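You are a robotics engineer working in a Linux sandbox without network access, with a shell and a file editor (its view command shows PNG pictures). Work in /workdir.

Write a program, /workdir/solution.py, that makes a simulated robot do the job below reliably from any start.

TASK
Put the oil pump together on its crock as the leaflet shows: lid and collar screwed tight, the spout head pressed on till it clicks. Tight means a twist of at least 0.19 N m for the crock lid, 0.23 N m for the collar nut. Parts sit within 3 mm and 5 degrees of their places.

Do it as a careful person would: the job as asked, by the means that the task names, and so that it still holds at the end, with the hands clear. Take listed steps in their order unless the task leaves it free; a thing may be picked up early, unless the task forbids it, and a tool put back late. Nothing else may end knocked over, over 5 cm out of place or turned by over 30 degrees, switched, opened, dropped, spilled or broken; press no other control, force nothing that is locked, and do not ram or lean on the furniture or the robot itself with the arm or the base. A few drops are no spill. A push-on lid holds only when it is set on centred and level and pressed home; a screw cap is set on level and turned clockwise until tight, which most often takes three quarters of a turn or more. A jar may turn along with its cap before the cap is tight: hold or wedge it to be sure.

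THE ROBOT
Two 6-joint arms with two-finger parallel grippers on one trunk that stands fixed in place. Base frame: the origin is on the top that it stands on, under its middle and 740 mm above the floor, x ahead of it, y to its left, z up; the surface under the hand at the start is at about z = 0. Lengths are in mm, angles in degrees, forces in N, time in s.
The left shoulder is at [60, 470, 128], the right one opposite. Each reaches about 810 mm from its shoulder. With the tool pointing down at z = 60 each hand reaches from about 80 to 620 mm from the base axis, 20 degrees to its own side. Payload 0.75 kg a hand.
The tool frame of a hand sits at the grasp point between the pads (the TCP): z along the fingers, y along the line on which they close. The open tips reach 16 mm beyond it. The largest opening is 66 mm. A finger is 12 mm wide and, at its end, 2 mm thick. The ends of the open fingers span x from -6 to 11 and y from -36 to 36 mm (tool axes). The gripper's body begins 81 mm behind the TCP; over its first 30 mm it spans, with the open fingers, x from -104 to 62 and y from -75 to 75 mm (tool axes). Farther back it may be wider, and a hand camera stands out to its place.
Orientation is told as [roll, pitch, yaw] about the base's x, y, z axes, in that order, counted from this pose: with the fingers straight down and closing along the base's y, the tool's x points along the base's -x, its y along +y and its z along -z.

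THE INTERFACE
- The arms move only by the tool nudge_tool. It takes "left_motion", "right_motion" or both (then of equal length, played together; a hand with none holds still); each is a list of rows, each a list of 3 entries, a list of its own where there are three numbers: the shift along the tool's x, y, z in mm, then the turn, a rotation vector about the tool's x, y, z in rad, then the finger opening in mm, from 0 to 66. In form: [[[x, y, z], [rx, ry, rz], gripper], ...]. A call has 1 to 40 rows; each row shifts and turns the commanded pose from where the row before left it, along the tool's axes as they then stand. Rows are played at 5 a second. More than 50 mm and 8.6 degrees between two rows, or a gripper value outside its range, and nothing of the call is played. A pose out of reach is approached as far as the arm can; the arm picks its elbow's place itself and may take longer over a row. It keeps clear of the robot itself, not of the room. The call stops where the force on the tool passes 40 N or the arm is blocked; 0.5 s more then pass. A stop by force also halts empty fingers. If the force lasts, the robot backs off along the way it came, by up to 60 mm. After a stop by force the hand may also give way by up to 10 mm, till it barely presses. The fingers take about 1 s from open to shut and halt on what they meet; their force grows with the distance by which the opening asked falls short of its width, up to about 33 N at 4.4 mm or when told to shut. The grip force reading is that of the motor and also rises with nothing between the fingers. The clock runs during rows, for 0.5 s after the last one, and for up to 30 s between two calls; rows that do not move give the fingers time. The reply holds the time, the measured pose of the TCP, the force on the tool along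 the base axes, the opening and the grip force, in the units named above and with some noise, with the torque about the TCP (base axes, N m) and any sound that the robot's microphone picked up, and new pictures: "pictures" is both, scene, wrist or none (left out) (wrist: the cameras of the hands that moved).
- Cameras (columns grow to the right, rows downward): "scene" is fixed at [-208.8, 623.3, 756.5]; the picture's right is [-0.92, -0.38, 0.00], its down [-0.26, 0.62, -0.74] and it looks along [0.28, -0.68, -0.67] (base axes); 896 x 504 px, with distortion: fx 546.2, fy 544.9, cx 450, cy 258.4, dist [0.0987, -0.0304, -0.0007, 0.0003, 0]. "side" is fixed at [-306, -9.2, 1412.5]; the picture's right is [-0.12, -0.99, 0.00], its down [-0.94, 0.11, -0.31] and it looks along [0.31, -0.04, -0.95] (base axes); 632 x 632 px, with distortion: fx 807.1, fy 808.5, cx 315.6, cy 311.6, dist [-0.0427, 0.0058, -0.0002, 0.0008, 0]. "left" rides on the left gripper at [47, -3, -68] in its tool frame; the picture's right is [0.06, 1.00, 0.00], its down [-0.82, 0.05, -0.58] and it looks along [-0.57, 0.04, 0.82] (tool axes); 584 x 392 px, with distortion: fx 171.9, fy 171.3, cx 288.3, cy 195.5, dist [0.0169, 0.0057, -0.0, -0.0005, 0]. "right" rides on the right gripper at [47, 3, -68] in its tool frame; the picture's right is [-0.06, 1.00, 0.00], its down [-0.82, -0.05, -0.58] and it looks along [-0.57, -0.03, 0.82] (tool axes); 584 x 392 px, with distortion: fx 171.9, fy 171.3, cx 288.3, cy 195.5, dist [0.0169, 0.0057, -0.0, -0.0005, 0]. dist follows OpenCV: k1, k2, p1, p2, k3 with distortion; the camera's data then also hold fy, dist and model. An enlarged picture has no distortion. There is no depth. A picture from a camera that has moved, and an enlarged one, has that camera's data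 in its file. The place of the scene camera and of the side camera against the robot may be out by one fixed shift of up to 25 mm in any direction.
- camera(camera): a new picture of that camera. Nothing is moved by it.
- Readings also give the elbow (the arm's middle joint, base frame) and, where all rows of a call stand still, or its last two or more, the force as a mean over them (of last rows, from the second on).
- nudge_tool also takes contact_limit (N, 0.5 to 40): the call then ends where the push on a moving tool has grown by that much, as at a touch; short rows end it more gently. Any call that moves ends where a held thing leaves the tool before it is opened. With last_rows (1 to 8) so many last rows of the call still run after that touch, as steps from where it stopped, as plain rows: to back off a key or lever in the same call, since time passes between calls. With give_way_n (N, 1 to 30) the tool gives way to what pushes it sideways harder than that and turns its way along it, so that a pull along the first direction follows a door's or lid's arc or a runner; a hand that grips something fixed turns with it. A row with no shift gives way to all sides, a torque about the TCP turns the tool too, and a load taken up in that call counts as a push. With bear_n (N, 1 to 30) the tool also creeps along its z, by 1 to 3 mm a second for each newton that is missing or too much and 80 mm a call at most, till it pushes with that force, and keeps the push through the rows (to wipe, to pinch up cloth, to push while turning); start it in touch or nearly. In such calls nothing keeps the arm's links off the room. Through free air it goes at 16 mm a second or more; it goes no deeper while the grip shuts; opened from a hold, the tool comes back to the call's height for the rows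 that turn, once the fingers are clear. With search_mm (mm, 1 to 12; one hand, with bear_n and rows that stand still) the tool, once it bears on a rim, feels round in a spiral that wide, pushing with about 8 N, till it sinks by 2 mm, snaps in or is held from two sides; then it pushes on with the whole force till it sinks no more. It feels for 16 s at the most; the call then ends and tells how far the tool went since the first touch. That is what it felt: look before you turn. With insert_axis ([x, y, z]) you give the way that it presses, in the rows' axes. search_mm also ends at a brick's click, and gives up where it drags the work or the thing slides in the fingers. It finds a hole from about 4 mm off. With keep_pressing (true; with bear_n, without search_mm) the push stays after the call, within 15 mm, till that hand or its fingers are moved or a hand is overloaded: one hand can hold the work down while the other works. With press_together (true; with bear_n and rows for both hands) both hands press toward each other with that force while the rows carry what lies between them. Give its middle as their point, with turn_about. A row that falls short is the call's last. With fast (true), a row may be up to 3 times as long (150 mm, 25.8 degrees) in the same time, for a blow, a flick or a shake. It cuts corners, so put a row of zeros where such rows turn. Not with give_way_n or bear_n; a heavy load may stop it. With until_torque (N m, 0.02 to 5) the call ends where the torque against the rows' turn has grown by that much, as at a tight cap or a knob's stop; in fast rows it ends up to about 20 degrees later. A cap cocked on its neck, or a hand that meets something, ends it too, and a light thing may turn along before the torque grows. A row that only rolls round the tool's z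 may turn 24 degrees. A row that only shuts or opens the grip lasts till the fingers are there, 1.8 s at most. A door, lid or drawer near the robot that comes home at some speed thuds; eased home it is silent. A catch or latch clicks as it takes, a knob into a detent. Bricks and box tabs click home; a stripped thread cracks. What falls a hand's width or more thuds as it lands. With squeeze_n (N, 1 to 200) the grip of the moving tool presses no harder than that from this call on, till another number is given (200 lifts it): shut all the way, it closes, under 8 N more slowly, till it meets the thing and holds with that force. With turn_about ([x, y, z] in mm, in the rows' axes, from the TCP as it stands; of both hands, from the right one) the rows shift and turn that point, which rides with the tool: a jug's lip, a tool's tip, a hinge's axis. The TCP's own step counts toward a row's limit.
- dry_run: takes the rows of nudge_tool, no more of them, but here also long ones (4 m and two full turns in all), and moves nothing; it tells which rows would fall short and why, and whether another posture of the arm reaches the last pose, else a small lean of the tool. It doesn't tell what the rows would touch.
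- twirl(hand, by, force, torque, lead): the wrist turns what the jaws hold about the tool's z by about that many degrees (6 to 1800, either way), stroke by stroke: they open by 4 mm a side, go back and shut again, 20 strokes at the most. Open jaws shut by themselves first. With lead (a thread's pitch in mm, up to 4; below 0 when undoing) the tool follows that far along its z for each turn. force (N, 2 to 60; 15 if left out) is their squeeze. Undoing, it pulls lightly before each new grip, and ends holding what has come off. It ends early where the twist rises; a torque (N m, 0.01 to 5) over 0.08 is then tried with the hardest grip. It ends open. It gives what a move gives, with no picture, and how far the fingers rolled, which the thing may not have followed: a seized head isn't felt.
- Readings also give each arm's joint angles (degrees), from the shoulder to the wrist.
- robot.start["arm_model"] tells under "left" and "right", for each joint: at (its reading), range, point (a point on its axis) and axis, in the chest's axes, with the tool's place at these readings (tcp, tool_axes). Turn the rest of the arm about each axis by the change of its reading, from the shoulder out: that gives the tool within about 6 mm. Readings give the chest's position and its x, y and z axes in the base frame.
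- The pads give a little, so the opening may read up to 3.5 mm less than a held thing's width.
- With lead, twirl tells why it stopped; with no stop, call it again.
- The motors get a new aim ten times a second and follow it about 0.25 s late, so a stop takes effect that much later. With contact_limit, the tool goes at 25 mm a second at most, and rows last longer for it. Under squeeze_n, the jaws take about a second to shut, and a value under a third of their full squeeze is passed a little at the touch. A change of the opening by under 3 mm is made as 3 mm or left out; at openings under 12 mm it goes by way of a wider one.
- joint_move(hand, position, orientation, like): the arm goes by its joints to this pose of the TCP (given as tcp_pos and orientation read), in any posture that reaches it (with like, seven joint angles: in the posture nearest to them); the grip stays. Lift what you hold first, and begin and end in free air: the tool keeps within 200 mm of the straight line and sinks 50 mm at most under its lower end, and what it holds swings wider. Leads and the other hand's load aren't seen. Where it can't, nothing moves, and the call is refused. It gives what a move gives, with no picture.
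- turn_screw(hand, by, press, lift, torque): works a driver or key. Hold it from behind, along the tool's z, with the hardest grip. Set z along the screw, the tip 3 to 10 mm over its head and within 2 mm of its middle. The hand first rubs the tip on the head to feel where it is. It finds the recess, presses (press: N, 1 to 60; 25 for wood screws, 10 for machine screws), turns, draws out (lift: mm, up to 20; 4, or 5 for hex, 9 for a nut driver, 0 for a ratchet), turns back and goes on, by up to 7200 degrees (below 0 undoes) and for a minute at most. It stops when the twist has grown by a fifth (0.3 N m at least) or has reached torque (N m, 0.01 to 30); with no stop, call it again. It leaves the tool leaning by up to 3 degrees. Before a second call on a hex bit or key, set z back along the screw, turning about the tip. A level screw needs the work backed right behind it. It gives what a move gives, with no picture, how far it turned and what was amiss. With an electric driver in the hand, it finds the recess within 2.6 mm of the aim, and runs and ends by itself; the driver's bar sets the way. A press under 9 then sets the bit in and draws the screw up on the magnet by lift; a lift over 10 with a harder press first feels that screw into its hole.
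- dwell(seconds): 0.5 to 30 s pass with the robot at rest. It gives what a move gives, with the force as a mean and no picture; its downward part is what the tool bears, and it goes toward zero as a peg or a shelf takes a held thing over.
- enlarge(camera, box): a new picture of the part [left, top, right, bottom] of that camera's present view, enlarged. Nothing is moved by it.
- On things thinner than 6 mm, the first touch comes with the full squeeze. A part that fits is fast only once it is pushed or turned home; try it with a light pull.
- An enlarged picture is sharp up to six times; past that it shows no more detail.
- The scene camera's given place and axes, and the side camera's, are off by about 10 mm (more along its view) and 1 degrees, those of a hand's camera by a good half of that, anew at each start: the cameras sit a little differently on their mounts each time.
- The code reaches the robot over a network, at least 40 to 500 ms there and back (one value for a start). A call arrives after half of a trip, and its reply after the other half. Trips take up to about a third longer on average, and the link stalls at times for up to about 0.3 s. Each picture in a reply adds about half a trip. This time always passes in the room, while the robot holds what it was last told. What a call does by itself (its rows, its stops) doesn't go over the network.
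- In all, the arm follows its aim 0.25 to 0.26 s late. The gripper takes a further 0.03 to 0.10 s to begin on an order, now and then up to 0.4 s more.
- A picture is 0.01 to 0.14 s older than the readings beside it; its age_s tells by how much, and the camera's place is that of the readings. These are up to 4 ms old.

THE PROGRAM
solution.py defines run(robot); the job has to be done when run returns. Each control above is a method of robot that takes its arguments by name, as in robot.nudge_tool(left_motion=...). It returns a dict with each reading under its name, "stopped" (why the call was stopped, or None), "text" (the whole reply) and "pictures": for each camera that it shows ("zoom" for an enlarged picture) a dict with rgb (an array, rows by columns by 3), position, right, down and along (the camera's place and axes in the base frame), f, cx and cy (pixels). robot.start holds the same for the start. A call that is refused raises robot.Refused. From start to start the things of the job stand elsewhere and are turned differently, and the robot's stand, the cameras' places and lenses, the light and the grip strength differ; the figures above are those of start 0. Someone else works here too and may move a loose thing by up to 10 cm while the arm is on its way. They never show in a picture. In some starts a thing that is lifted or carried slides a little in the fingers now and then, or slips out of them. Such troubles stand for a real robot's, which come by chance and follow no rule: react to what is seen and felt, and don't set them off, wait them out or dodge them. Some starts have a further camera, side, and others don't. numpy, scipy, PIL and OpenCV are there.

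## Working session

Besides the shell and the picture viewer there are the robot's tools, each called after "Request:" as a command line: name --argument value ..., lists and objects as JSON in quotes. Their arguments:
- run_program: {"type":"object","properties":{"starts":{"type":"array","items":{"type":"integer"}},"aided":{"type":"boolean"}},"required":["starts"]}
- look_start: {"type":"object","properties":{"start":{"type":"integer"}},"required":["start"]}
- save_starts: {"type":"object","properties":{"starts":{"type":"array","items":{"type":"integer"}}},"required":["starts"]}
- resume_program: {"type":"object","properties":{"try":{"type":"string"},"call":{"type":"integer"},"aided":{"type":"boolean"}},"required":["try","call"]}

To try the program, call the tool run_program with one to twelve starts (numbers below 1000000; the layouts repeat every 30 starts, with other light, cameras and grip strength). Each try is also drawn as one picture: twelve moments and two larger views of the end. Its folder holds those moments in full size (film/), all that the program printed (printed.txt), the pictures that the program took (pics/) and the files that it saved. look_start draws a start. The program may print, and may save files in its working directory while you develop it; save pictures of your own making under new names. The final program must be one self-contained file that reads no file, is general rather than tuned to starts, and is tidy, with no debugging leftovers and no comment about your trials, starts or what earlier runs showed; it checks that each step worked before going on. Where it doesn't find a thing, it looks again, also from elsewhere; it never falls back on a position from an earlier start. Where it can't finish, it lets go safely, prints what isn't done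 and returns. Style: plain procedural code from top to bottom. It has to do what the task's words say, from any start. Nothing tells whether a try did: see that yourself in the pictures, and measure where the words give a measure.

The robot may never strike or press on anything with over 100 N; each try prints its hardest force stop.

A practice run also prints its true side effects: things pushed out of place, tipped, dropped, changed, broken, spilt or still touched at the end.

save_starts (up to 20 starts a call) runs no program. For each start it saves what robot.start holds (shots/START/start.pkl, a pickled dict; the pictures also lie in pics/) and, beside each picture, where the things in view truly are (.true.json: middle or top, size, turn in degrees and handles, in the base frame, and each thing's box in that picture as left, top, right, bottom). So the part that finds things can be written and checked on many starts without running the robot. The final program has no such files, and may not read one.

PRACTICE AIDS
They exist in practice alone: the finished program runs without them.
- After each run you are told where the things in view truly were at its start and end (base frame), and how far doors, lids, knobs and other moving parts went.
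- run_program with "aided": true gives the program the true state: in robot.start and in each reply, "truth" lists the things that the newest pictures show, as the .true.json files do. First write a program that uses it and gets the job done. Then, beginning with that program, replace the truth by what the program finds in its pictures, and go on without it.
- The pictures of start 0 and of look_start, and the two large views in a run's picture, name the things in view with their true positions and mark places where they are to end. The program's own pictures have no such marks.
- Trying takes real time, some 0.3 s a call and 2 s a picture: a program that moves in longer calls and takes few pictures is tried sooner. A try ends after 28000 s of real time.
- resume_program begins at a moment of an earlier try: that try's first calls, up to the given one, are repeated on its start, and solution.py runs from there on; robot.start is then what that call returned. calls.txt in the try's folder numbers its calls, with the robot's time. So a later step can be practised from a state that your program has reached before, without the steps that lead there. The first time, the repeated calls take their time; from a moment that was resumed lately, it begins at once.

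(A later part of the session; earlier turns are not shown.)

Request:
run_program --starts '[60,61,62,63,64,67,68,69,70,71,72,73]' --aided true

```text
start 60: the program ran to its end; ended at 877 s after 579 calls; force stops 0; side effects: none; picture: runs/036_start60/film.png
truly, at the start (base frame, mm): pump barrel middle [71.0, -350.0, 60.0], turned -38.0 degrees; valve ball middle [156.0, -165.0, 17.0], turned 26.0 degrees; pump spring middle [267.0, -188.0, 34.0], turned -82.0 degrees; piston rod middle [119.0, -278.0, 56.0], turned -95.0 degrees; crock lid middle [252.0, 157.0, 31.0], turned 111.0 degrees; collar nut middle [23.0, 155.0, 16.0], turned 78.0 degrees; spout head middle [50.0, 314.0, 25.0], turned -177.0 degrees; oil pump leaflet middle [434.0, -51.0, 133.0], turned -92.0 degrees; napkin middle [362.0, -571.0, 16.0], its own corners [[402.0, -603.0, 1.0], [350.0, -662.0, 16.0], [258.0, -541.0, 1.0], [460.0, -445.0, 1.0]], 34% lying open; stoneware crock middle [187.0, -20.0, 54.0], turned -90.0 degrees; blue drying board middle [167.0, 220.0, 4.0], turned -90.0 degrees; green drying board middle [171.0, -241.0, 15.0], turned -93.0 degrees
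truly, at the end (base frame, mm): pump barrel middle [188.0, -20.0, 88.0], turned -145.0 degrees; valve ball middle [188.0, -20.0, 40.0], turned 80.0 degrees; pump spring middle [188.0, -20.0, 78.0], turned -75.0 degrees; piston rod middle [187.0, -20.0, 152.0], turned -155.0 degrees; crock lid middle [188.0, -21.0, 117.0], turned 9.0 degrees; collar nut middle [188.0, -21.0, 142.0], turned -172.0 degrees; spout head middle [158.0, -20.0, 203.0], turned -91.0 degrees; green drying board middle [170.0, -241.0, 15.0], turned -92.0 degrees; blue drying board middle [167.0, 220.0, 4.0], turned -90.0 degrees; stoneware crock middle [188.0, -21.0, 54.0], turned -91.0 degrees; napkin middle [362.0, -571.0, 16.0], its own corners [[402.0, -603.0, 1.0], [350.0, -662.0, 16.0], [258.0, -541.0, 1.0], [460.0, -445.0, 1.0]], 34% lying open; oil pump leaflet middle [434.0, -51.0, 133.0], turned -92.0 degrees
The pump is put together.

start 61: the program ran to its end; ended at 912 s after 556 calls; force stops 0; side effects: none; picture: runs/036_start61/film.png
truly, at the start (base frame, mm): pump barrel middle [170.0, -296.0, 68.0], turned -62.0 degrees; valve ball middle [283.0, -202.0, 17.0], turned 152.0 degrees; pump spring middle [157.0, -171.0, 34.0], turned 83.0 degrees; piston rod middle [117.0, -290.0, 56.0], turned -90.0 degrees; crock lid middle [227.0, 220.0, 31.0], turned -90.0 degrees; collar nut middle [131.0, 85.0, 11.0], turned -100.0 degrees; spout head middle [6.0, 307.0, 17.0], turned -67.0 degrees; oil pump leaflet middle [435.0, -29.0, 133.0], turned -97.0 degrees; stoneware crock middle [187.0, -20.0, 54.0], turned -90.0 degrees; blue drying board middle [167.0, 220.0, 4.0], turned -90.0 degrees; green drying board middle [167.0, -250.0, 15.0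], turned -90.0 degrees
truly, at the end (base frame, mm): pump barrel middle [188.0, -23.0, 88.0], turned -139.0 degrees; valve ball middle [188.0, -23.0, 40.0], turned 104.0 degrees; pump spring middle [188.0, -22.0, 78.0], turned 69.0 degrees; piston rod middle [188.0, -22.0, 152.0], turned -149.0 degrees; crock lid middle [188.0, -22.0, 117.0], turned -35.0 degrees; collar nut middle [188.0, -22.0, 142.0], turned 60.0 degrees; spout head middle [158.0, -22.0, 201.0], turned -91.0 degrees; green drying board middle [167.0, -250.0, 15.0], turned -90.0 degrees; blue drying board middle [167.0, 220.0, 4.0], turned -90.0 degrees; stoneware crock middle [188.0, -22.0, 54.0], turned -92.0 degrees; napkin middle [362.0, -571.0, 16.0], its own corners [[402.0, -603.0, 1.0], [350.0, -662.0, 16.0], [258.0, -541.0, 1.0], [460.0, -445.0, 1.0]], 34% lying open; oil pump leaflet middle [435.0, -29.0, 133.0], turned -97.0 degrees
The pump is put together.

start 62: the program ran to its end; ended at 1048 s after 649 calls; force stops 0; side effects: none; picture: runs/036_start62/film.png
truly, at the start (base frame, mm): pump barrel middle [65.0, -248.0, 68.0], turned 0.0 degrees; valve ball middle [181.0, -193.0, 17.0], turned 105.0 degrees; pump spring middle [232.0, -205.0, 34.0], turned -90.0 degrees; piston rod middle [117.0, -290.0, 56.0], turned -90.0 degrees; crock lid middle [223.0, 122.0, 31.0], turned -26.0 degrees; collar nut middle [23.0, 164.0, 16.0], turned -150.0 degrees; spout head middle [249.0, 287.0, 25.0], turned 139.0 degrees; oil pump leaflet middle [436.0, -15.0, 133.0], turned -88.0 degrees; stoneware crock middle [187.0, -20.0, 54.0], turned -90.0 degrees; green drying board middle [167.0, -250.0, 15.0], turned -90.0 degrees; blue drying board middle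 [167.0, 220.0, 4.0], turned -90.0 degrees; napkin middle [362.0, -571.0, 16.0], its own corners [[402.0, -603.0, 1.0], [350.0, -662.0, 16.0], [258.0, -541.0, 1.0], [460.0, -445.0, 1.0]], 34% lying open
truly, at the end (base frame, mm): pump barrel middle [187.0, -22.0, 88.0], turned 75.0 degrees; valve ball middle [187.0, -22.0, 40.0], turned 118.0 degrees; pump spring middle [187.0, -21.0, 78.0], turned -58.0 degrees; piston rod middle [187.0, -22.0, 152.0], turned -31.0 degrees; crock lid middle [188.0, -22.0, 117.0], turned 167.0 degrees; collar nut middle [188.0, -22.0, 142.0], turned -165.0 degrees; spout head middle [157.0, -22.0, 202.0], turned -90.0 degrees; green drying board middle [164.0, -250.0, 15.0], turned -89.0 degrees; blue drying board middle [167.0, 220.0, 4.0], turned -90.0 degrees; napkin middle [362.0, -571.0, 16.0], its own corners [[402.0, -603.0, 1.0], [350.0, -662.0, 16.0], [258.0, -541.0, 1.0], [460.0, -445.0, 1.0]], 34% lying open; stoneware crock middle [188.0, -22.0, 54.0], turned -91.0 degrees; oil pump leaflet middle [436.0, -15.0, 133.0], turned -88.0 degrees
Mishap: the lid slipped out of the fingers.
Mishap: the spring does not keep still in the fingers.
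The pump is put together.

start 63: the program ran to its end; ended at 827 s after 571 calls; force stops 0; side effects: none; picture: runs/036_start63/film.png
truly, at the start (base frame, mm): pump barrel middle [49.0, -223.0, 68.0], turned 72.0 degrees; valve ball middle [117.0, -205.0, 17.0], turned -90.0 degrees; pump spring middle [266.0, -180.0, 34.0], turned 40.0 degrees; piston rod middle [117.0, -290.0, 56.0], turned -90.0 degrees; crock lid middle [225.0, 186.0, 31.0], turned -170.0 degrees; collar nut middle [104.0, 88.0, 11.0], turned -90.0 degrees; spout head middle [4.0, 277.0, 17.0], turned -120.0 degrees; oil pump leaflet middle [439.0, 55.0, 133.0], turned -98.0 degrees; stoneware crock middle [187.0, -20.0, 54.0], turned -90.0 degrees; blue drying board middle [167.0, 220.0, 4.0], turned -90.0 degrees; green drying board middle [167.0, -250.0, 15.0], turned -90.0 degrees
truly, at the end (base frame, mm): pump barrel middle [189.0, -22.0, 88.0], turned 130.0 degrees; valve ball middle [189.0, -22.0, 40.0], turned -104.0 degrees; pump spring middle [189.0, -22.0, 78.0], turned 42.0 degrees; piston rod middle [189.0, -22.0, 152.0], turned -48.0 degrees; crock lid middle [189.0, -22.0, 117.0], turned 105.0 degrees; collar nut middle [189.0, -22.0, 142.0], turned 154.0 degrees; spout head middle [159.0, -22.0, 202.0], turned -90.0 degrees; green drying board middle [167.0, -251.0, 15.0], turned -90.0 degrees; blue drying board middle [167.0, 220.0, 4.0], turned -90.0 degrees; stoneware crock middle [189.0, -22.0, 54.0], turned -93.0 degrees; napkin middle [362.0, -571.0, 16.0], its own corners [[402.0, -603.0, 1.0], [350.0, -662.0, 16.0], [258.0, -541.0, 1.0], [460.0, -445.0, 1.0]], 34% lying open; oil pump leaflet middle [439.0, 55.0, 133.0], turned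 -98.0 degrees
The pump is put together.

start 64: the program ran to its end; ended at 871 s after 597 calls; force stops 0; side effects: none; picture: runs/036_start64/film.png
truly, at the start (base frame, mm): pump barrel middle [221.0, -374.0, 60.0], turned -91.0 degrees; valve ball middle [156.0, -167.0, 17.0], turned 74.0 degrees; pump spring middle [13.0, -139.0, 12.0], turned -99.0 degrees; piston rod middle [105.0, -264.0, 56.0], turned -93.0 degrees; crock lid middle [242.0, 137.0, 31.0], turned 15.0 degrees; collar nut middle [112.0, 138.0, 19.0], turned 173.0 degrees; spout head middle [153.0, 302.0, 25.0], turned 80.0 degrees; oil pump leaflet middle [443.0, -5.0, 133.0], turned -95.0 degrees; stoneware crock middle [187.0, -20.0, 54.0], turned -90.0 degrees; blue drying board middle [171.0, 229.0, 4.0], turned -93.0 degrees; green drying board middle [157.0, -227.0, 15.0], turned -93.0 degrees; napkin middle [362.0, -571.0, 16.0], its own corners [[402.0, -603.0, 1.0], [350.0, -662.0, 16.0], [258.0, -541.0, 1.0], [460.0, -445.0, 1.0]], 34% lying open
truly, at the end (base frame, mm): pump barrel middle [188.0, -22.0, 88.0], turned -143.0 degrees; valve ball middle [188.0, -22.0, 40.0], turned -13.0 degrees; pump spring middle [189.0, -22.0, 78.0], turned -15.0 degrees; piston rod middle [188.0, -22.0, 152.0], turned -155.0 degrees; crock lid middle [188.0, -22.0, 117.0], turned -85.0 degrees; collar nut middle [188.0, -22.0, 142.0], turned -133.0 degrees; spout head middle [158.0, -22.0, 201.0], turned -90.0 degrees; blue drying board middle [171.0, 229.0, 4.0], turned -93.0 degrees; green drying board middle [157.0, -228.0, 15.0], turned -93.0 degrees; stoneware crock middle [188.0, -22.0, 54.0], turned -93.0 degrees; napkin middle [362.0, -571.0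, 16.0], its own corners [[402.0, -603.0, 1.0], [350.0, -662.0, 16.0], [258.0, -541.0, 1.0], [460.0, -445.0, 1.0]], 34% lying open; oil pump leaflet middle [443.0, -5.0, 133.0], turned -95.0 degrees
The pump is put together.

start 67: the program ran to its end; ended at 1020 s after 580 calls; force stops 0; side effects: none; picture: runs/036_start67/film.png
truly, at the start (base frame, mm): pump barrel middle [16.0, -235.0, 60.0], turned -55.0 degrees; valve ball middle [274.0, -203.0, 17.0], turned 100.0 degrees; pump spring middle [115.0, -166.0, 34.0], turned 117.0 degrees; piston rod middle [117.0, -290.0, 56.0], turned -90.0 degrees; crock lid middle [227.0, 220.0, 31.0], turned -90.0 degrees; collar nut middle [266.0, 129.0, 19.0], turned 86.0 degrees; spout head middle [98.0, 245.0, 25.0], turned 25.0 degrees; oil pump leaflet middle [439.0, -56.0, 133.0], turned -98.0 degrees; stoneware crock middle [187.0, -20.0, 54.0], turned -90.0 degrees; blue drying board middle [167.0, 220.0, 4.0], turned -90.0 degrees; green drying board middle [167.0, -250.0, 15.0], turned -90.0 degrees
truly, at the end (base frame, mm): pump barrel middle [189.0, -21.0, 88.0], turned 172.0 degrees; valve ball middle [189.0, -21.0, 40.0], turned 24.0 degrees; pump spring middle [189.0, -21.0, 78.0], turned 106.0 degrees; piston rod middle [189.0, -21.0, 152.0], turned -136.0 degrees; crock lid middle [189.0, -21.0, 117.0], turned -45.0 degrees; collar nut middle [189.0, -21.0, 142.0], turned 126.0 degrees; spout head middle [159.0, -21.0, 202.0], turned -90.0 degrees; green drying board middle [165.0, -252.0, 15.0], turned -90.0 degrees; blue drying board middle [167.0, 220.0, 4.0], turned -90.0 degrees; stoneware crock middle [189.0, -21.0, 54.0], turned -92.0 degrees; napkin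 middle [362.0, -571.0, 16.0], its own corners [[403.0, -603.0, 1.0], [351.0, -662.0, 16.0], [258.0, -541.0, 1.0], [460.0, -445.0, 1.0]], 34% lying open; oil pump leaflet middle [439.0, -56.0, 133.0], turned -98.0 degrees
Mishap: the spout is no longer where it was.
The pump is put together.

start 68: the program ran to its end; ended at 990 s after 619 calls; force stops 0; side effects: none; picture: runs/036_start68/film.png
truly, at the start (base frame, mm): pump barrel middle [41.0, -262.0, 68.0], turned -77.0 degrees; valve ball middle [295.0, -166.0, 9.0], turned 56.0 degrees; pump spring middle [64.0, -170.0, 34.0], turned 14.0 degrees; piston rod middle [102.0, -279.0, 56.0], turned -76.0 degrees; crock lid middle [71.0, 154.0, 31.0], turned 17.0 degrees; collar nut middle [218.0, 97.0, 11.0], turned 64.0 degrees; spout head middle [108.0, 321.0, 25.0], turned -126.0 degrees; oil pump leaflet middle [423.0, -46.0, 133.0], turned -90.0 degrees; stoneware crock middle [187.0, -20.0, 54.0], turned -90.0 degrees; green drying board middle [141.0, -228.0, 15.0], turned -76.0 degrees; blue drying board middle [120.0, 217.0, 4.0], turned -81.0 degrees
truly, at the end (base frame, mm): pump barrel middle [188.0, -24.0, 88.0], turned -9.0 degrees; valve ball middle [188.0, -24.0, 40.0], turned 5.0 degrees; pump spring middle [189.0, -23.0, 78.0], turned 1.0 degrees; piston rod middle [188.0, -24.0, 152.0], turned -38.0 degrees; crock lid middle [188.0, -23.0, 117.0], turned 83.0 degrees; collar nut middle [188.0, -23.0, 142.0], turned -139.0 degrees; spout head middle [158.0, -24.0, 202.0], turned -90.0 degrees; green drying board middle [141.0, -228.0, 15.0], turned -76.0 degrees; blue drying board middle [120.0, 217.0, 4.0], turned -81.0 degrees; napkin middle [362.0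, -571.0, 16.0], its own corners [[403.0, -603.0, 1.0], [351.0, -662.0, 16.0], [258.0, -541.0, 1.0], [460.0, -445.0, 1.0]], 34% lying open; stoneware crock middle [188.0, -23.0, 54.0], turned -96.0 degrees; oil pump leaflet middle [423.0, -46.0, 133.0], turned -90.0 degrees
Mishap: the spout is no longer where it was.
The pump is put together.

start 69: the program ran to its end; ended at 999 s after 565 calls; force stops 0; side effects: none; picture: runs/036_start69/film.png
truly, at the start (base frame, mm): pump barrel middle [255.0, -213.0, 68.0], turned 39.0 degrees; valve ball middle [145.0, -172.0, 17.0], turned -61.0 degrees; pump spring middle [16.0, -203.0, 11.0], turned 98.0 degrees; piston rod middle [137.0, -302.0, 56.0], turned -77.0 degrees; crock lid middle [224.0, 198.0, 31.0], turned 125.0 degrees; collar nut middle [108.0, 164.0, 19.0], turned 77.0 degrees; spout head middle [18.0, 287.0, 17.0], turned -26.0 degrees; oil pump leaflet middle [443.0, -24.0, 133.0], turned -92.0 degrees; stoneware crock middle [187.0, -20.0, 54.0], turned -90.0 degrees; green drying board middle [177.0, -252.0, 15.0], turned -77.0 degrees; blue drying board middle [167.0, 220.0, 4.0], turned -90.0 degrees
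truly, at the end (base frame, mm): pump barrel middle [187.0, -20.0, 88.0], turned 132.0 degrees; valve ball middle [187.0, -20.0, 40.0], turned -99.0 degrees; pump spring middle [188.0, -20.0, 78.0], turned 124.0 degrees; piston rod middle [187.0, -21.0, 152.0], turned -31.0 degrees; crock lid middle [187.0, -21.0, 117.0], turned 39.0 degrees; collar nut middle [187.0, -21.0, 142.0], turned -1.0 degrees; spout head middle [157.0, -21.0, 202.0], turned -91.0 degrees; green drying board middle [177.0, -252.0, 15.0], turned -78.0 degrees; blue drying board middle [167.0, 220.0, 4.0], turned -90.0 degrees; stoneware crock middle [187.0, -21.0, 54.0], turned -91.0 degrees; napkin middle [362.0, -571.0, 16.0], its own corners [[403.0, -603.0, 1.0], [351.0, -662.0, 16.0], [258.0, -541.0, 1.0], [460.0, -445.0, 1.0]], 34% lying open; oil pump leaflet middle [443.0, -24.0, 133.0], turned -92.0 degrees
The pump is put together.

start 70: the program ran to its end; ended at 915 s after 585 calls; force stops 0; side effects: none; picture: runs/036_start70/film.png
truly, at the start (base frame, mm): pump barrel middle [72.0, -252.0, 68.0], turned 87.0 degrees; valve ball middle [64.0, -151.0, 9.0], turned -53.0 degrees; pump spring middle [134.0, -184.0, 34.0], turned 83.0 degrees; piston rod middle [116.0, -304.0, 56.0], turned -90.0 degrees; crock lid middle [227.0, 219.0, 31.0], turned -93.0 degrees; collar nut middle [127.0, 114.0, 17.0], turned -99.0 degrees; spout head middle [76.0, 257.0, 25.0], turned -59.0 degrees; oil pump leaflet middle [439.0, 36.0, 133.0], turned -86.0 degrees; stoneware crock middle [187.0, -20.0, 54.0], turned -90.0 degrees; blue drying board middle [167.0, 222.0, 4.0], turned -93.0 degrees; green drying board middle [166.0, -264.0, 15.0], turned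 -90.0 degrees
truly, at the end (base frame, mm): pump barrel middle [188.0, -21.0, 88.0], turned 157.0 degrees; valve ball middle [188.0, -21.0, 40.0], turned -73.0 degrees; pump spring middle [188.0, -21.0, 78.0], turned 74.0 degrees; piston rod middle [188.0, -21.0, 152.0], turned -40.0 degrees; crock lid middle [188.0, -21.0, 117.0], turned -41.0 degrees; collar nut middle [188.0, -21.0, 142.0], turned 100.0 degrees; spout head middle [158.0, -20.0, 201.0], turned -91.0 degrees; green drying board middle [166.0, -264.0, 15.0], turned -90.0 degrees; blue drying board middle [167.0, 222.0, 4.0], turned -93.0 degrees; stoneware crock middle [188.0, -21.0, 54.0], turned -91.0 degrees; napkin middle [362.0, -571.0, 16.0], its own corners [[402.0, -603.0, 1.0], [350.0, -662.0, 16.0], [258.0, -541.0, 1.0], [460.0, -445.0, 1.0]], 34% lying open; oil pump leaflet middle [439.0, 36.0, 133.0], turned -86.0 degrees
The pump is put together.

start 71: the program ran to its end; ended at 882 s after 616 calls; force stops 0; side effects: none; picture: runs/036_start71/film.png
truly, at the start (base frame, mm): pump barrel middle [191.0, -258.0, 68.0], turned -168.0 degrees; valve ball middle [266.0, -203.0, 17.0], turned 84.0 degrees; pump spring middle [141.0, -202.0, 34.0], turned -82.0 degrees; piston rod middle [103.0, -294.0, 56.0], turned -89.0 degrees; crock lid middle [236.0, 152.0, 31.0], turned -20.0 degrees; collar nut middle [58.0, 136.0, 19.0], turned 64.0 degrees; spout head middle [182.0, 288.0, 25.0], turned -155.0 degrees; oil pump leaflet middle [436.0, 68.0, 133.0], turned -88.0 degrees; stoneware crock middle [187.0, -20.0, 54.0], turned -90.0 degrees; blue drying board middle [169.0, 215.0, 4.0], turned -86.0 degrees; green drying board middle [152.0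, -253.0, 15.0], turned -89.0 degrees
truly, at the end (base frame, mm): pump barrel middle [190.0, -23.0, 88.0], turned -69.0 degrees; valve ball middle [190.0, -23.0, 40.0], turned -70.0 degrees; pump spring middle [191.0, -23.0, 78.0], turned -99.0 degrees; piston rod middle [190.0, -23.0, 152.0], turned -155.0 degrees; crock lid middle [190.0, -22.0, 117.0], turned -120.0 degrees; collar nut middle [190.0, -22.0, 142.0], turned 128.0 degrees; spout head middle [160.0, -22.0, 201.0], turned -91.0 degrees; green drying board middle [152.0, -253.0, 15.0], turned -89.0 degrees; blue drying board middle [168.0, 215.0, 4.0], turned -86.0 degrees; oil pump leaflet middle [436.0, 68.0, 133.0], turned -88.0 degrees; stoneware crock middle [190.0, -22.0, 54.0], turned -96.0 degrees; napkin middle [362.0, -571.0, 16.0], its own corners [[402.0, -603.0, 1.0], [350.0, -662.0, 16.0], [258.0, -541.0, 1.0], [460.0, -445.0, 1.0]], 34% lying open
The pump is put together.

start 72: the program ran to its end; ended at 921 s after 546 calls; force stops 0; side effects: none; picture: runs/036_start72/film.png
truly, at the start (base frame, mm): pump barrel middle [-16.0, -329.0, 15.0], turned -85.0 degrees; valve ball middle [80.0, -188.0, 17.0], turned 11.0 degrees; pump spring middle [232.0, -205.0, 34.0], turned -90.0 degrees; piston rod middle [117.0, -290.0, 56.0], turned -90.0 degrees; crock lid middle [224.0, 127.0, 31.0], turned 113.0 degrees; collar nut middle [101.0, 199.0, 19.0], turned 105.0 degrees; spout head middle [195.0, 300.0, 25.0], turned 151.0 degrees; oil pump leaflet middle [435.0, 63.0, 133.0], turned -84.0 degrees; stoneware crock middle [187.0, -20.0, 54.0], turned -90.0 degrees; green drying board middle [167.0, -250.0, 15.0], turned -90.0 degrees; blue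 drying board middle [167.0, 220.0, 4.0], turned -90.0 degrees
truly, at the end (base frame, mm): pump barrel middle [192.0, -23.0, 88.0], turned 87.0 degrees; valve ball middle [192.0, -23.0, 40.0], turned 174.0 degrees; pump spring middle [192.0, -23.0, 78.0], turned -84.0 degrees; piston rod middle [192.0, -24.0, 152.0], turned -46.0 degrees; crock lid middle [193.0, -24.0, 117.0], turned 23.0 degrees; collar nut middle [193.0, -24.0, 142.0], turned 156.0 degrees; spout head middle [162.0, -23.0, 201.0], turned -91.0 degrees; green drying board middle [171.0, -252.0, 15.0], turned -91.0 degrees; blue drying board middle [167.0, 220.0, 4.0], turned -90.0 degrees; stoneware crock middle [193.0, -24.0, 54.0], turned -97.0 degrees; oil pump leaflet middle [435.0, 63.0, 133.0], turned -84.0 degrees; napkin middle [362.0, -571.0, 16.0], its own corners [[403.0, -603.0, 1.0], [351.0, -662.0, 16.0], [258.0, -541.0, 1.0], [460.0, -445.0, 1.0]], 34% lying open
The pump is put together.

start 73: the program ran to its end; ended at 945 s after 584 calls; force stops 0; side effects: none; picture: runs/036_start73/film.png
truly, at the start (base frame, mm): pump barrel middle [14.0, -246.0, 60.0], turned 82.0 degrees; valve ball middle [98.0, -168.0, 17.0], turned -136.0 degrees; pump spring middle [249.0, -182.0, 34.0], turned -36.0 degrees; piston rod middle [117.0, -290.0, 56.0], turned -90.0 degrees; crock lid middle [227.0, 220.0, 31.0], turned -90.0 degrees; collar nut middle [268.0, 108.0, 17.0], turned -64.0 degrees; spout head middle [127.0, 320.0, 25.0], turned -93.0 degrees; oil pump leaflet middle [422.0, 4.0, 133.0], turned -88.0 degrees; stoneware crock middle [187.0, -20.0, 54.0], turned -90.0 degrees; blue drying board middle [167.0, 220.0, 4.0], turned -90.0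 degrees; green drying board middle [167.0, -250.0, 15.0], turned -90.0 degrees
truly, at the end (base frame, mm): pump barrel middle [189.0, -23.0, 88.0], turned -47.0 degrees; valve ball middle [189.0, -23.0, 40.0], turned -171.0 degrees; pump spring middle [188.0, -23.0, 78.0], turned -17.0 degrees; piston rod middle [189.0, -23.0, 152.0], turned -146.0 degrees; crock lid middle [189.0, -23.0, 117.0], turned -25.0 degrees; collar nut middle [189.0, -23.0, 142.0], turned -139.0 degrees; spout head middle [159.0, -22.0, 201.0], turned -92.0 degrees; green drying board middle [166.0, -252.0, 15.0], turned -90.0 degrees; blue drying board middle [167.0, 220.0, 4.0], turned -90.0 degrees; stoneware crock middle [189.0, -23.0, 54.0], turned -93.0 degrees; napkin middle [362.0, -571.0, 16.0], its own corners [[402.0, -603.0, 1.0], [350.0, -662.0, 16.0], [258.0, -541.0, 1.0], [460.0, -445.0, 1.0]], 34% lying open; oil pump leaflet middle [422.0, 4.0, 133.0], turned -88.0 degrees
Mishap: the lid is no longer where it was.
The pump is put together.
```

```bash
cd /workdir; ls runs | tail -20; wc -l src/*.py lib.py; grep -n -i -E "spout|click|snap" runs/036_start60/trace.txt | tail -40
```

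```text
035_start39
035_start42
035_start44
035_start45
035_start47
035_start5
035_start65
035_start66
036_start60
036_start61
036_start62
036_start63
036_start64
036_start67
036_start68
036_start69
036_start70
036_start71
036_start72
036_start73
   158 src/a_geo.py
   301 src/b_view.py
   122 src/c_shapes.py
    77 src/d_calib.py
   161 src/d_find.py
   198 src/e_move.py
   124 src/f_look.py
   173 src/g_plan.py
   117 src/h_job.py
   128 src/i_stack.py
   243 src/j_build.py
  1802 lib.py
  3604 total
439:[518] KEPT w_spout_518
440:[518] ===== spout
441:[520]   fit spout [-0.  -0.  -0.   0.2 -2.7  0. ] 0.89 at [ 53.4 278.7   8.2]
442:[520]   (fit) spout [-5.2 -0.2 -0.1 -0.  -1.3 -0.5] 0.85
443:[520]   score spout 1 1.25 [ 53.4 276.    7.8] tilt 5 sunk 1.8
444:[520]   (fit) spout [-5.2 -0.2 -0.1  0.1 -4.  -0.6] 0.85
445:[520]   score spout 1 1.25 [ 53.4 276.    7.7] tilt 5 sunk 1.8
446:[520]   (fit) spout [-0.   0.  -0.   0.2 -3.6 -0. ] 0.73
447:[520]   (fit) spout [-7.7 -0.  -0.2 -0.   1.2 14.3] 0.80
448:[520]   score spout 1 1.18 [ 53.6 281.1  55.4] tilt 173 sunk 12.3
449:[520]   (fit) spout [-7.7 -0.  -0.2  0.2 -2.5 14.3] 0.80
450:[520]   score spout 1 1.19 [ 53.6 281.1  55.4] tilt 172 sunk 12.3
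451:[521] plan spout left price 10.3 straight depth 4 lean 12 tilt 9 24.5 66 [ 84.4 -13.7 145.9   6.9  53.   30.4] 1.6s
452:[523]   fit spout [ 0.  -0.  -0.   0.2  0.9  0.1] 0.87 at [ 53.6 276.9   7.9]
453:[523]   fit spout [ 3.4 -0.1 -0.5 -0.4  0.9  1.7] 0.90 at [ 53.2 278.7   9.5]
454:[523]   score spout 1 1.26 [ 53.2 278.7   9.5] tilt 2 sunk 1.0
455:[523]   (fit) spout [ 3.4 -0.  -0.6 -0.2  1.8  1.9] 0.90
456:[523]   score spout 1 1.25 [ 53.2 278.7   9.6] tilt 2 sunk 1.1
457:[523]   (fit) spout [ 0.   0.   0.  -0.6  1.   0.1] 0.65
458:[523]   (fit) spout [ 0.1  1.5 -2.4 -0.3  0.3  3.8] 0.61
459:[523]   score spout 1 0.95 [ 53.1 280.2  44.5] tilt 175 sunk 2.0
460:[523]   (fit) spout [-3.6  2.4 -3.2 -1.1  0.5  4.1] 0.56
461:[523]   score spout 1 0.94 [ 53.1 280.3  44.6] tilt 171 sunk 1.2
469:[549]   fit spout [-1.3 -9.9 -0.9  1.7 -0.1 -1.1] 0.83 at [222.3   1.9 219.5]
473:[555]   fit spout [ 4.9 -2.6 -2.2  0.7  0.6  0.2] 0.75 at [194.6 -20.7 209. ]
475:[560]   fit spout [ 0.1  0.7  0.  -0.   0.   0. ] 0.79 at [193.4 -19.9 209.1]
481:[573]    !! None heard: snap
487:[578]   fit crock+lid+barrel+rod+collar+spout [-0.1  0.   0.  -0.1 -1.5  2.2] 0.56 at [191.9 -21.6 189.9]
488:[578]   fit spout [-0.4 -1.9  2.3 -0.  -1.4  1.2] 0.80 at [191.4 -21.3 188.3]
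489:[578]   fit spout [-0.4 -1.9  2.3 -0.  -1.4 -2.8] 0.80 at [191.4 -21.3 188.3]
490:[578]   fit spout [-0.4 -1.9  2.3 -0.  -1.4 -6.8] 0.80 at [191.4 -21.3 188.3]
492:[578]   on_stack spout True [0.4 1.9 0.9 0.1 1.4 1. ]
493:[578]   truth spout [158.0, -20.0, 203.0] yaw -91.0 tilt 2 [184.0, 222.0] {}
494:[578]   truth spout [158.0, -20.0, 203.0] yaw -91.0 tilt 2 [184.0, 222.0] {}
```

```bash
cd /workdir; cat runs/036_start62/printed.txt | head -50; grep -n -i -E "spring" runs/036_start62/trace.txt | head -60
```

```text
Mishap: the lid slipped out of the fingers.
Mishap: the spring does not keep still in the fingers.
The pump is put together.
214:[289] KEPT w_spring_289
215:[289] ===== spring
217:[291]   fit spring [-0.   0.  -0.  -1.6  4.6 -0. ] 0.90 at [ 231.8 -199.9    8. ]
218:[291]   (fit) spring [-0.   0.   0.   0.1 -0.2 -0. ] 0.69
219:[291]   score spring 1 0.88 [ 231.9 -200.1    8. ] tilt 0 sunk 9.0
220:[291]   (fit) spring [-0.   0.   0.  -1.4  4.5 -0. ] 0.70
221:[291]   score spring 1 0.89 [ 232.  -200.1    8. ] tilt 0 sunk 9.0
222:[292] plan spring right price 6.6 straight depth 8 lean 0 tilt 0 44 47 [ 59.6   3.2 121.   -4.7  56.   -0.5] 2.8s
224:[294]   fit spring [-0.   0.   0.   0.2  0.2 -0. ] 0.91 at [ 232.2 -199.9    8. ]
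225:[294]   (fit) spring [ 0.  -0.   0.  -0.2 -0.4 -0. ] 0.76
226:[294]   score spring 1 1.02 [ 231.9 -200.3    8. ] tilt 0 sunk 9.0
227:[294]   (fit) spring [ 0.  -0.   0.  -0.  -0.2 -0. ] 0.76
228:[294]   score spring 1 1.02 [ 231.9 -200.3    8. ] tilt 0 sunk 9.0
236:[315]   fit spring [-0.3 -2.6 -0.   0.  -0.2  1.3] 0.77 at [194.8   5.6 166.5]
240:[322]   fit spring [ 1.   1.4 -0.   0.  -0.1  1.1] 0.79 at [188.7 -22.5 157.7]
243:[326]   fit spring [ 0.2 -2.2  0.   0.  -0.3  1.4] 0.78 at [192.1 -18.  159.2]
246:[329]   fit spring [ 0.3  3.1 -0.   0.  -0.1  0.5] 0.73 at [190.6 -23.7 156.6]
249:[333]   fit spring [ 0.1 -2.3  0.   0.  -0.2  1.3] 0.77 at [191.9 -16.1 158.1]
251:[333]   EXC Mishap('the spring does not keep still in the fingers')
252:[333]   truth spring [188.0, -19.0, 183.0] yaw -73.0 tilt 2 [156.0, 209.0] {}
255:[340]   fit spring [-1.1 -3.7 -0.   0.  -0.4  1.2] 0.81 at [ 234.6 -196.4   51. ]
261:[357] KEPT w_spring_357
262:[357] ===== spring
264:[359]   fit spring [-0.  0.  0. -1. -0. -0.] 0.91 at [ 230.1 -200.3    4.2]
265:[359]   (fit) spring [-0.   0.  -0.  -0.  -1.  -0.1] 0.74
266:[359]   score spring 1 0.91 [ 230.  -201.2    7.9] tilt 0 sunk 8.9
267:[359]   (fit) spring [-0.   0.  -0.  -1.  -1.  -0.1] 0.74
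268:[359]   score spring 1 0.90 [ 230.  -201.2    7.9] tilt 0 sunk 8.9
269:[360] plan spring right price 6.7 straight depth 8 lean 0 tilt 0 44 47 [ 59.5   2.8 121.5  -4.7  55.8  29.5] 2.8s
271:[362]   fit spring [ 0.  -0.  -0.   1.3  0.5 -0. ] 0.91 at [ 231.3 -200.7    7.9]
272:[362]   (fit) spring [-0. -0. -0. -0. -0. -0.] 0.76
273:[362]   score spring 1 1.05 [ 231.3 -200.8    8. ] tilt 0 sunk 9.0
274:[362]   (fit) spring [-0.  -0.  -0.   1.3  0.5 -0. ] 0.76
275:[362]   score spring 1 1.05 [ 231.3 -200.8    8. ] tilt 0 sunk 9.0
283:[382]   fit spring [-0.7 -1.5 -0.   0.  -0.5 -2.4] 0.80 at [196.6   4.9 164.2]
287:[389]   fit spring [ 0.6 -0.1  0.   0.  -0.6 -0.6] 0.77 at [189.5 -19.9 159.5]
290:[392]   fit spring [-0.3 -1.1 -0.  -0.  -0.5 -2.4] 0.80 at [191.9 -19.2 157.2]
293:[394]   fit spring [-0.4 -1.  -0.   0.  -0.4 -2.5] 0.79 at [190.1 -19.6 157.4]
303:[417]   bore spring 3.21
304:[417]   on_stack spring True [0. 0. 0. 0. 0. 0.]
305:[417]   truth spring [187.0, -21.0, 78.0] yaw -55.0 tilt 0 [52.0, 104.0] {}
306:[417]   truth spring [187.0, -21.0, 78.0] yaw -55.0 tilt 0 [52.0, 104.0] {}
```

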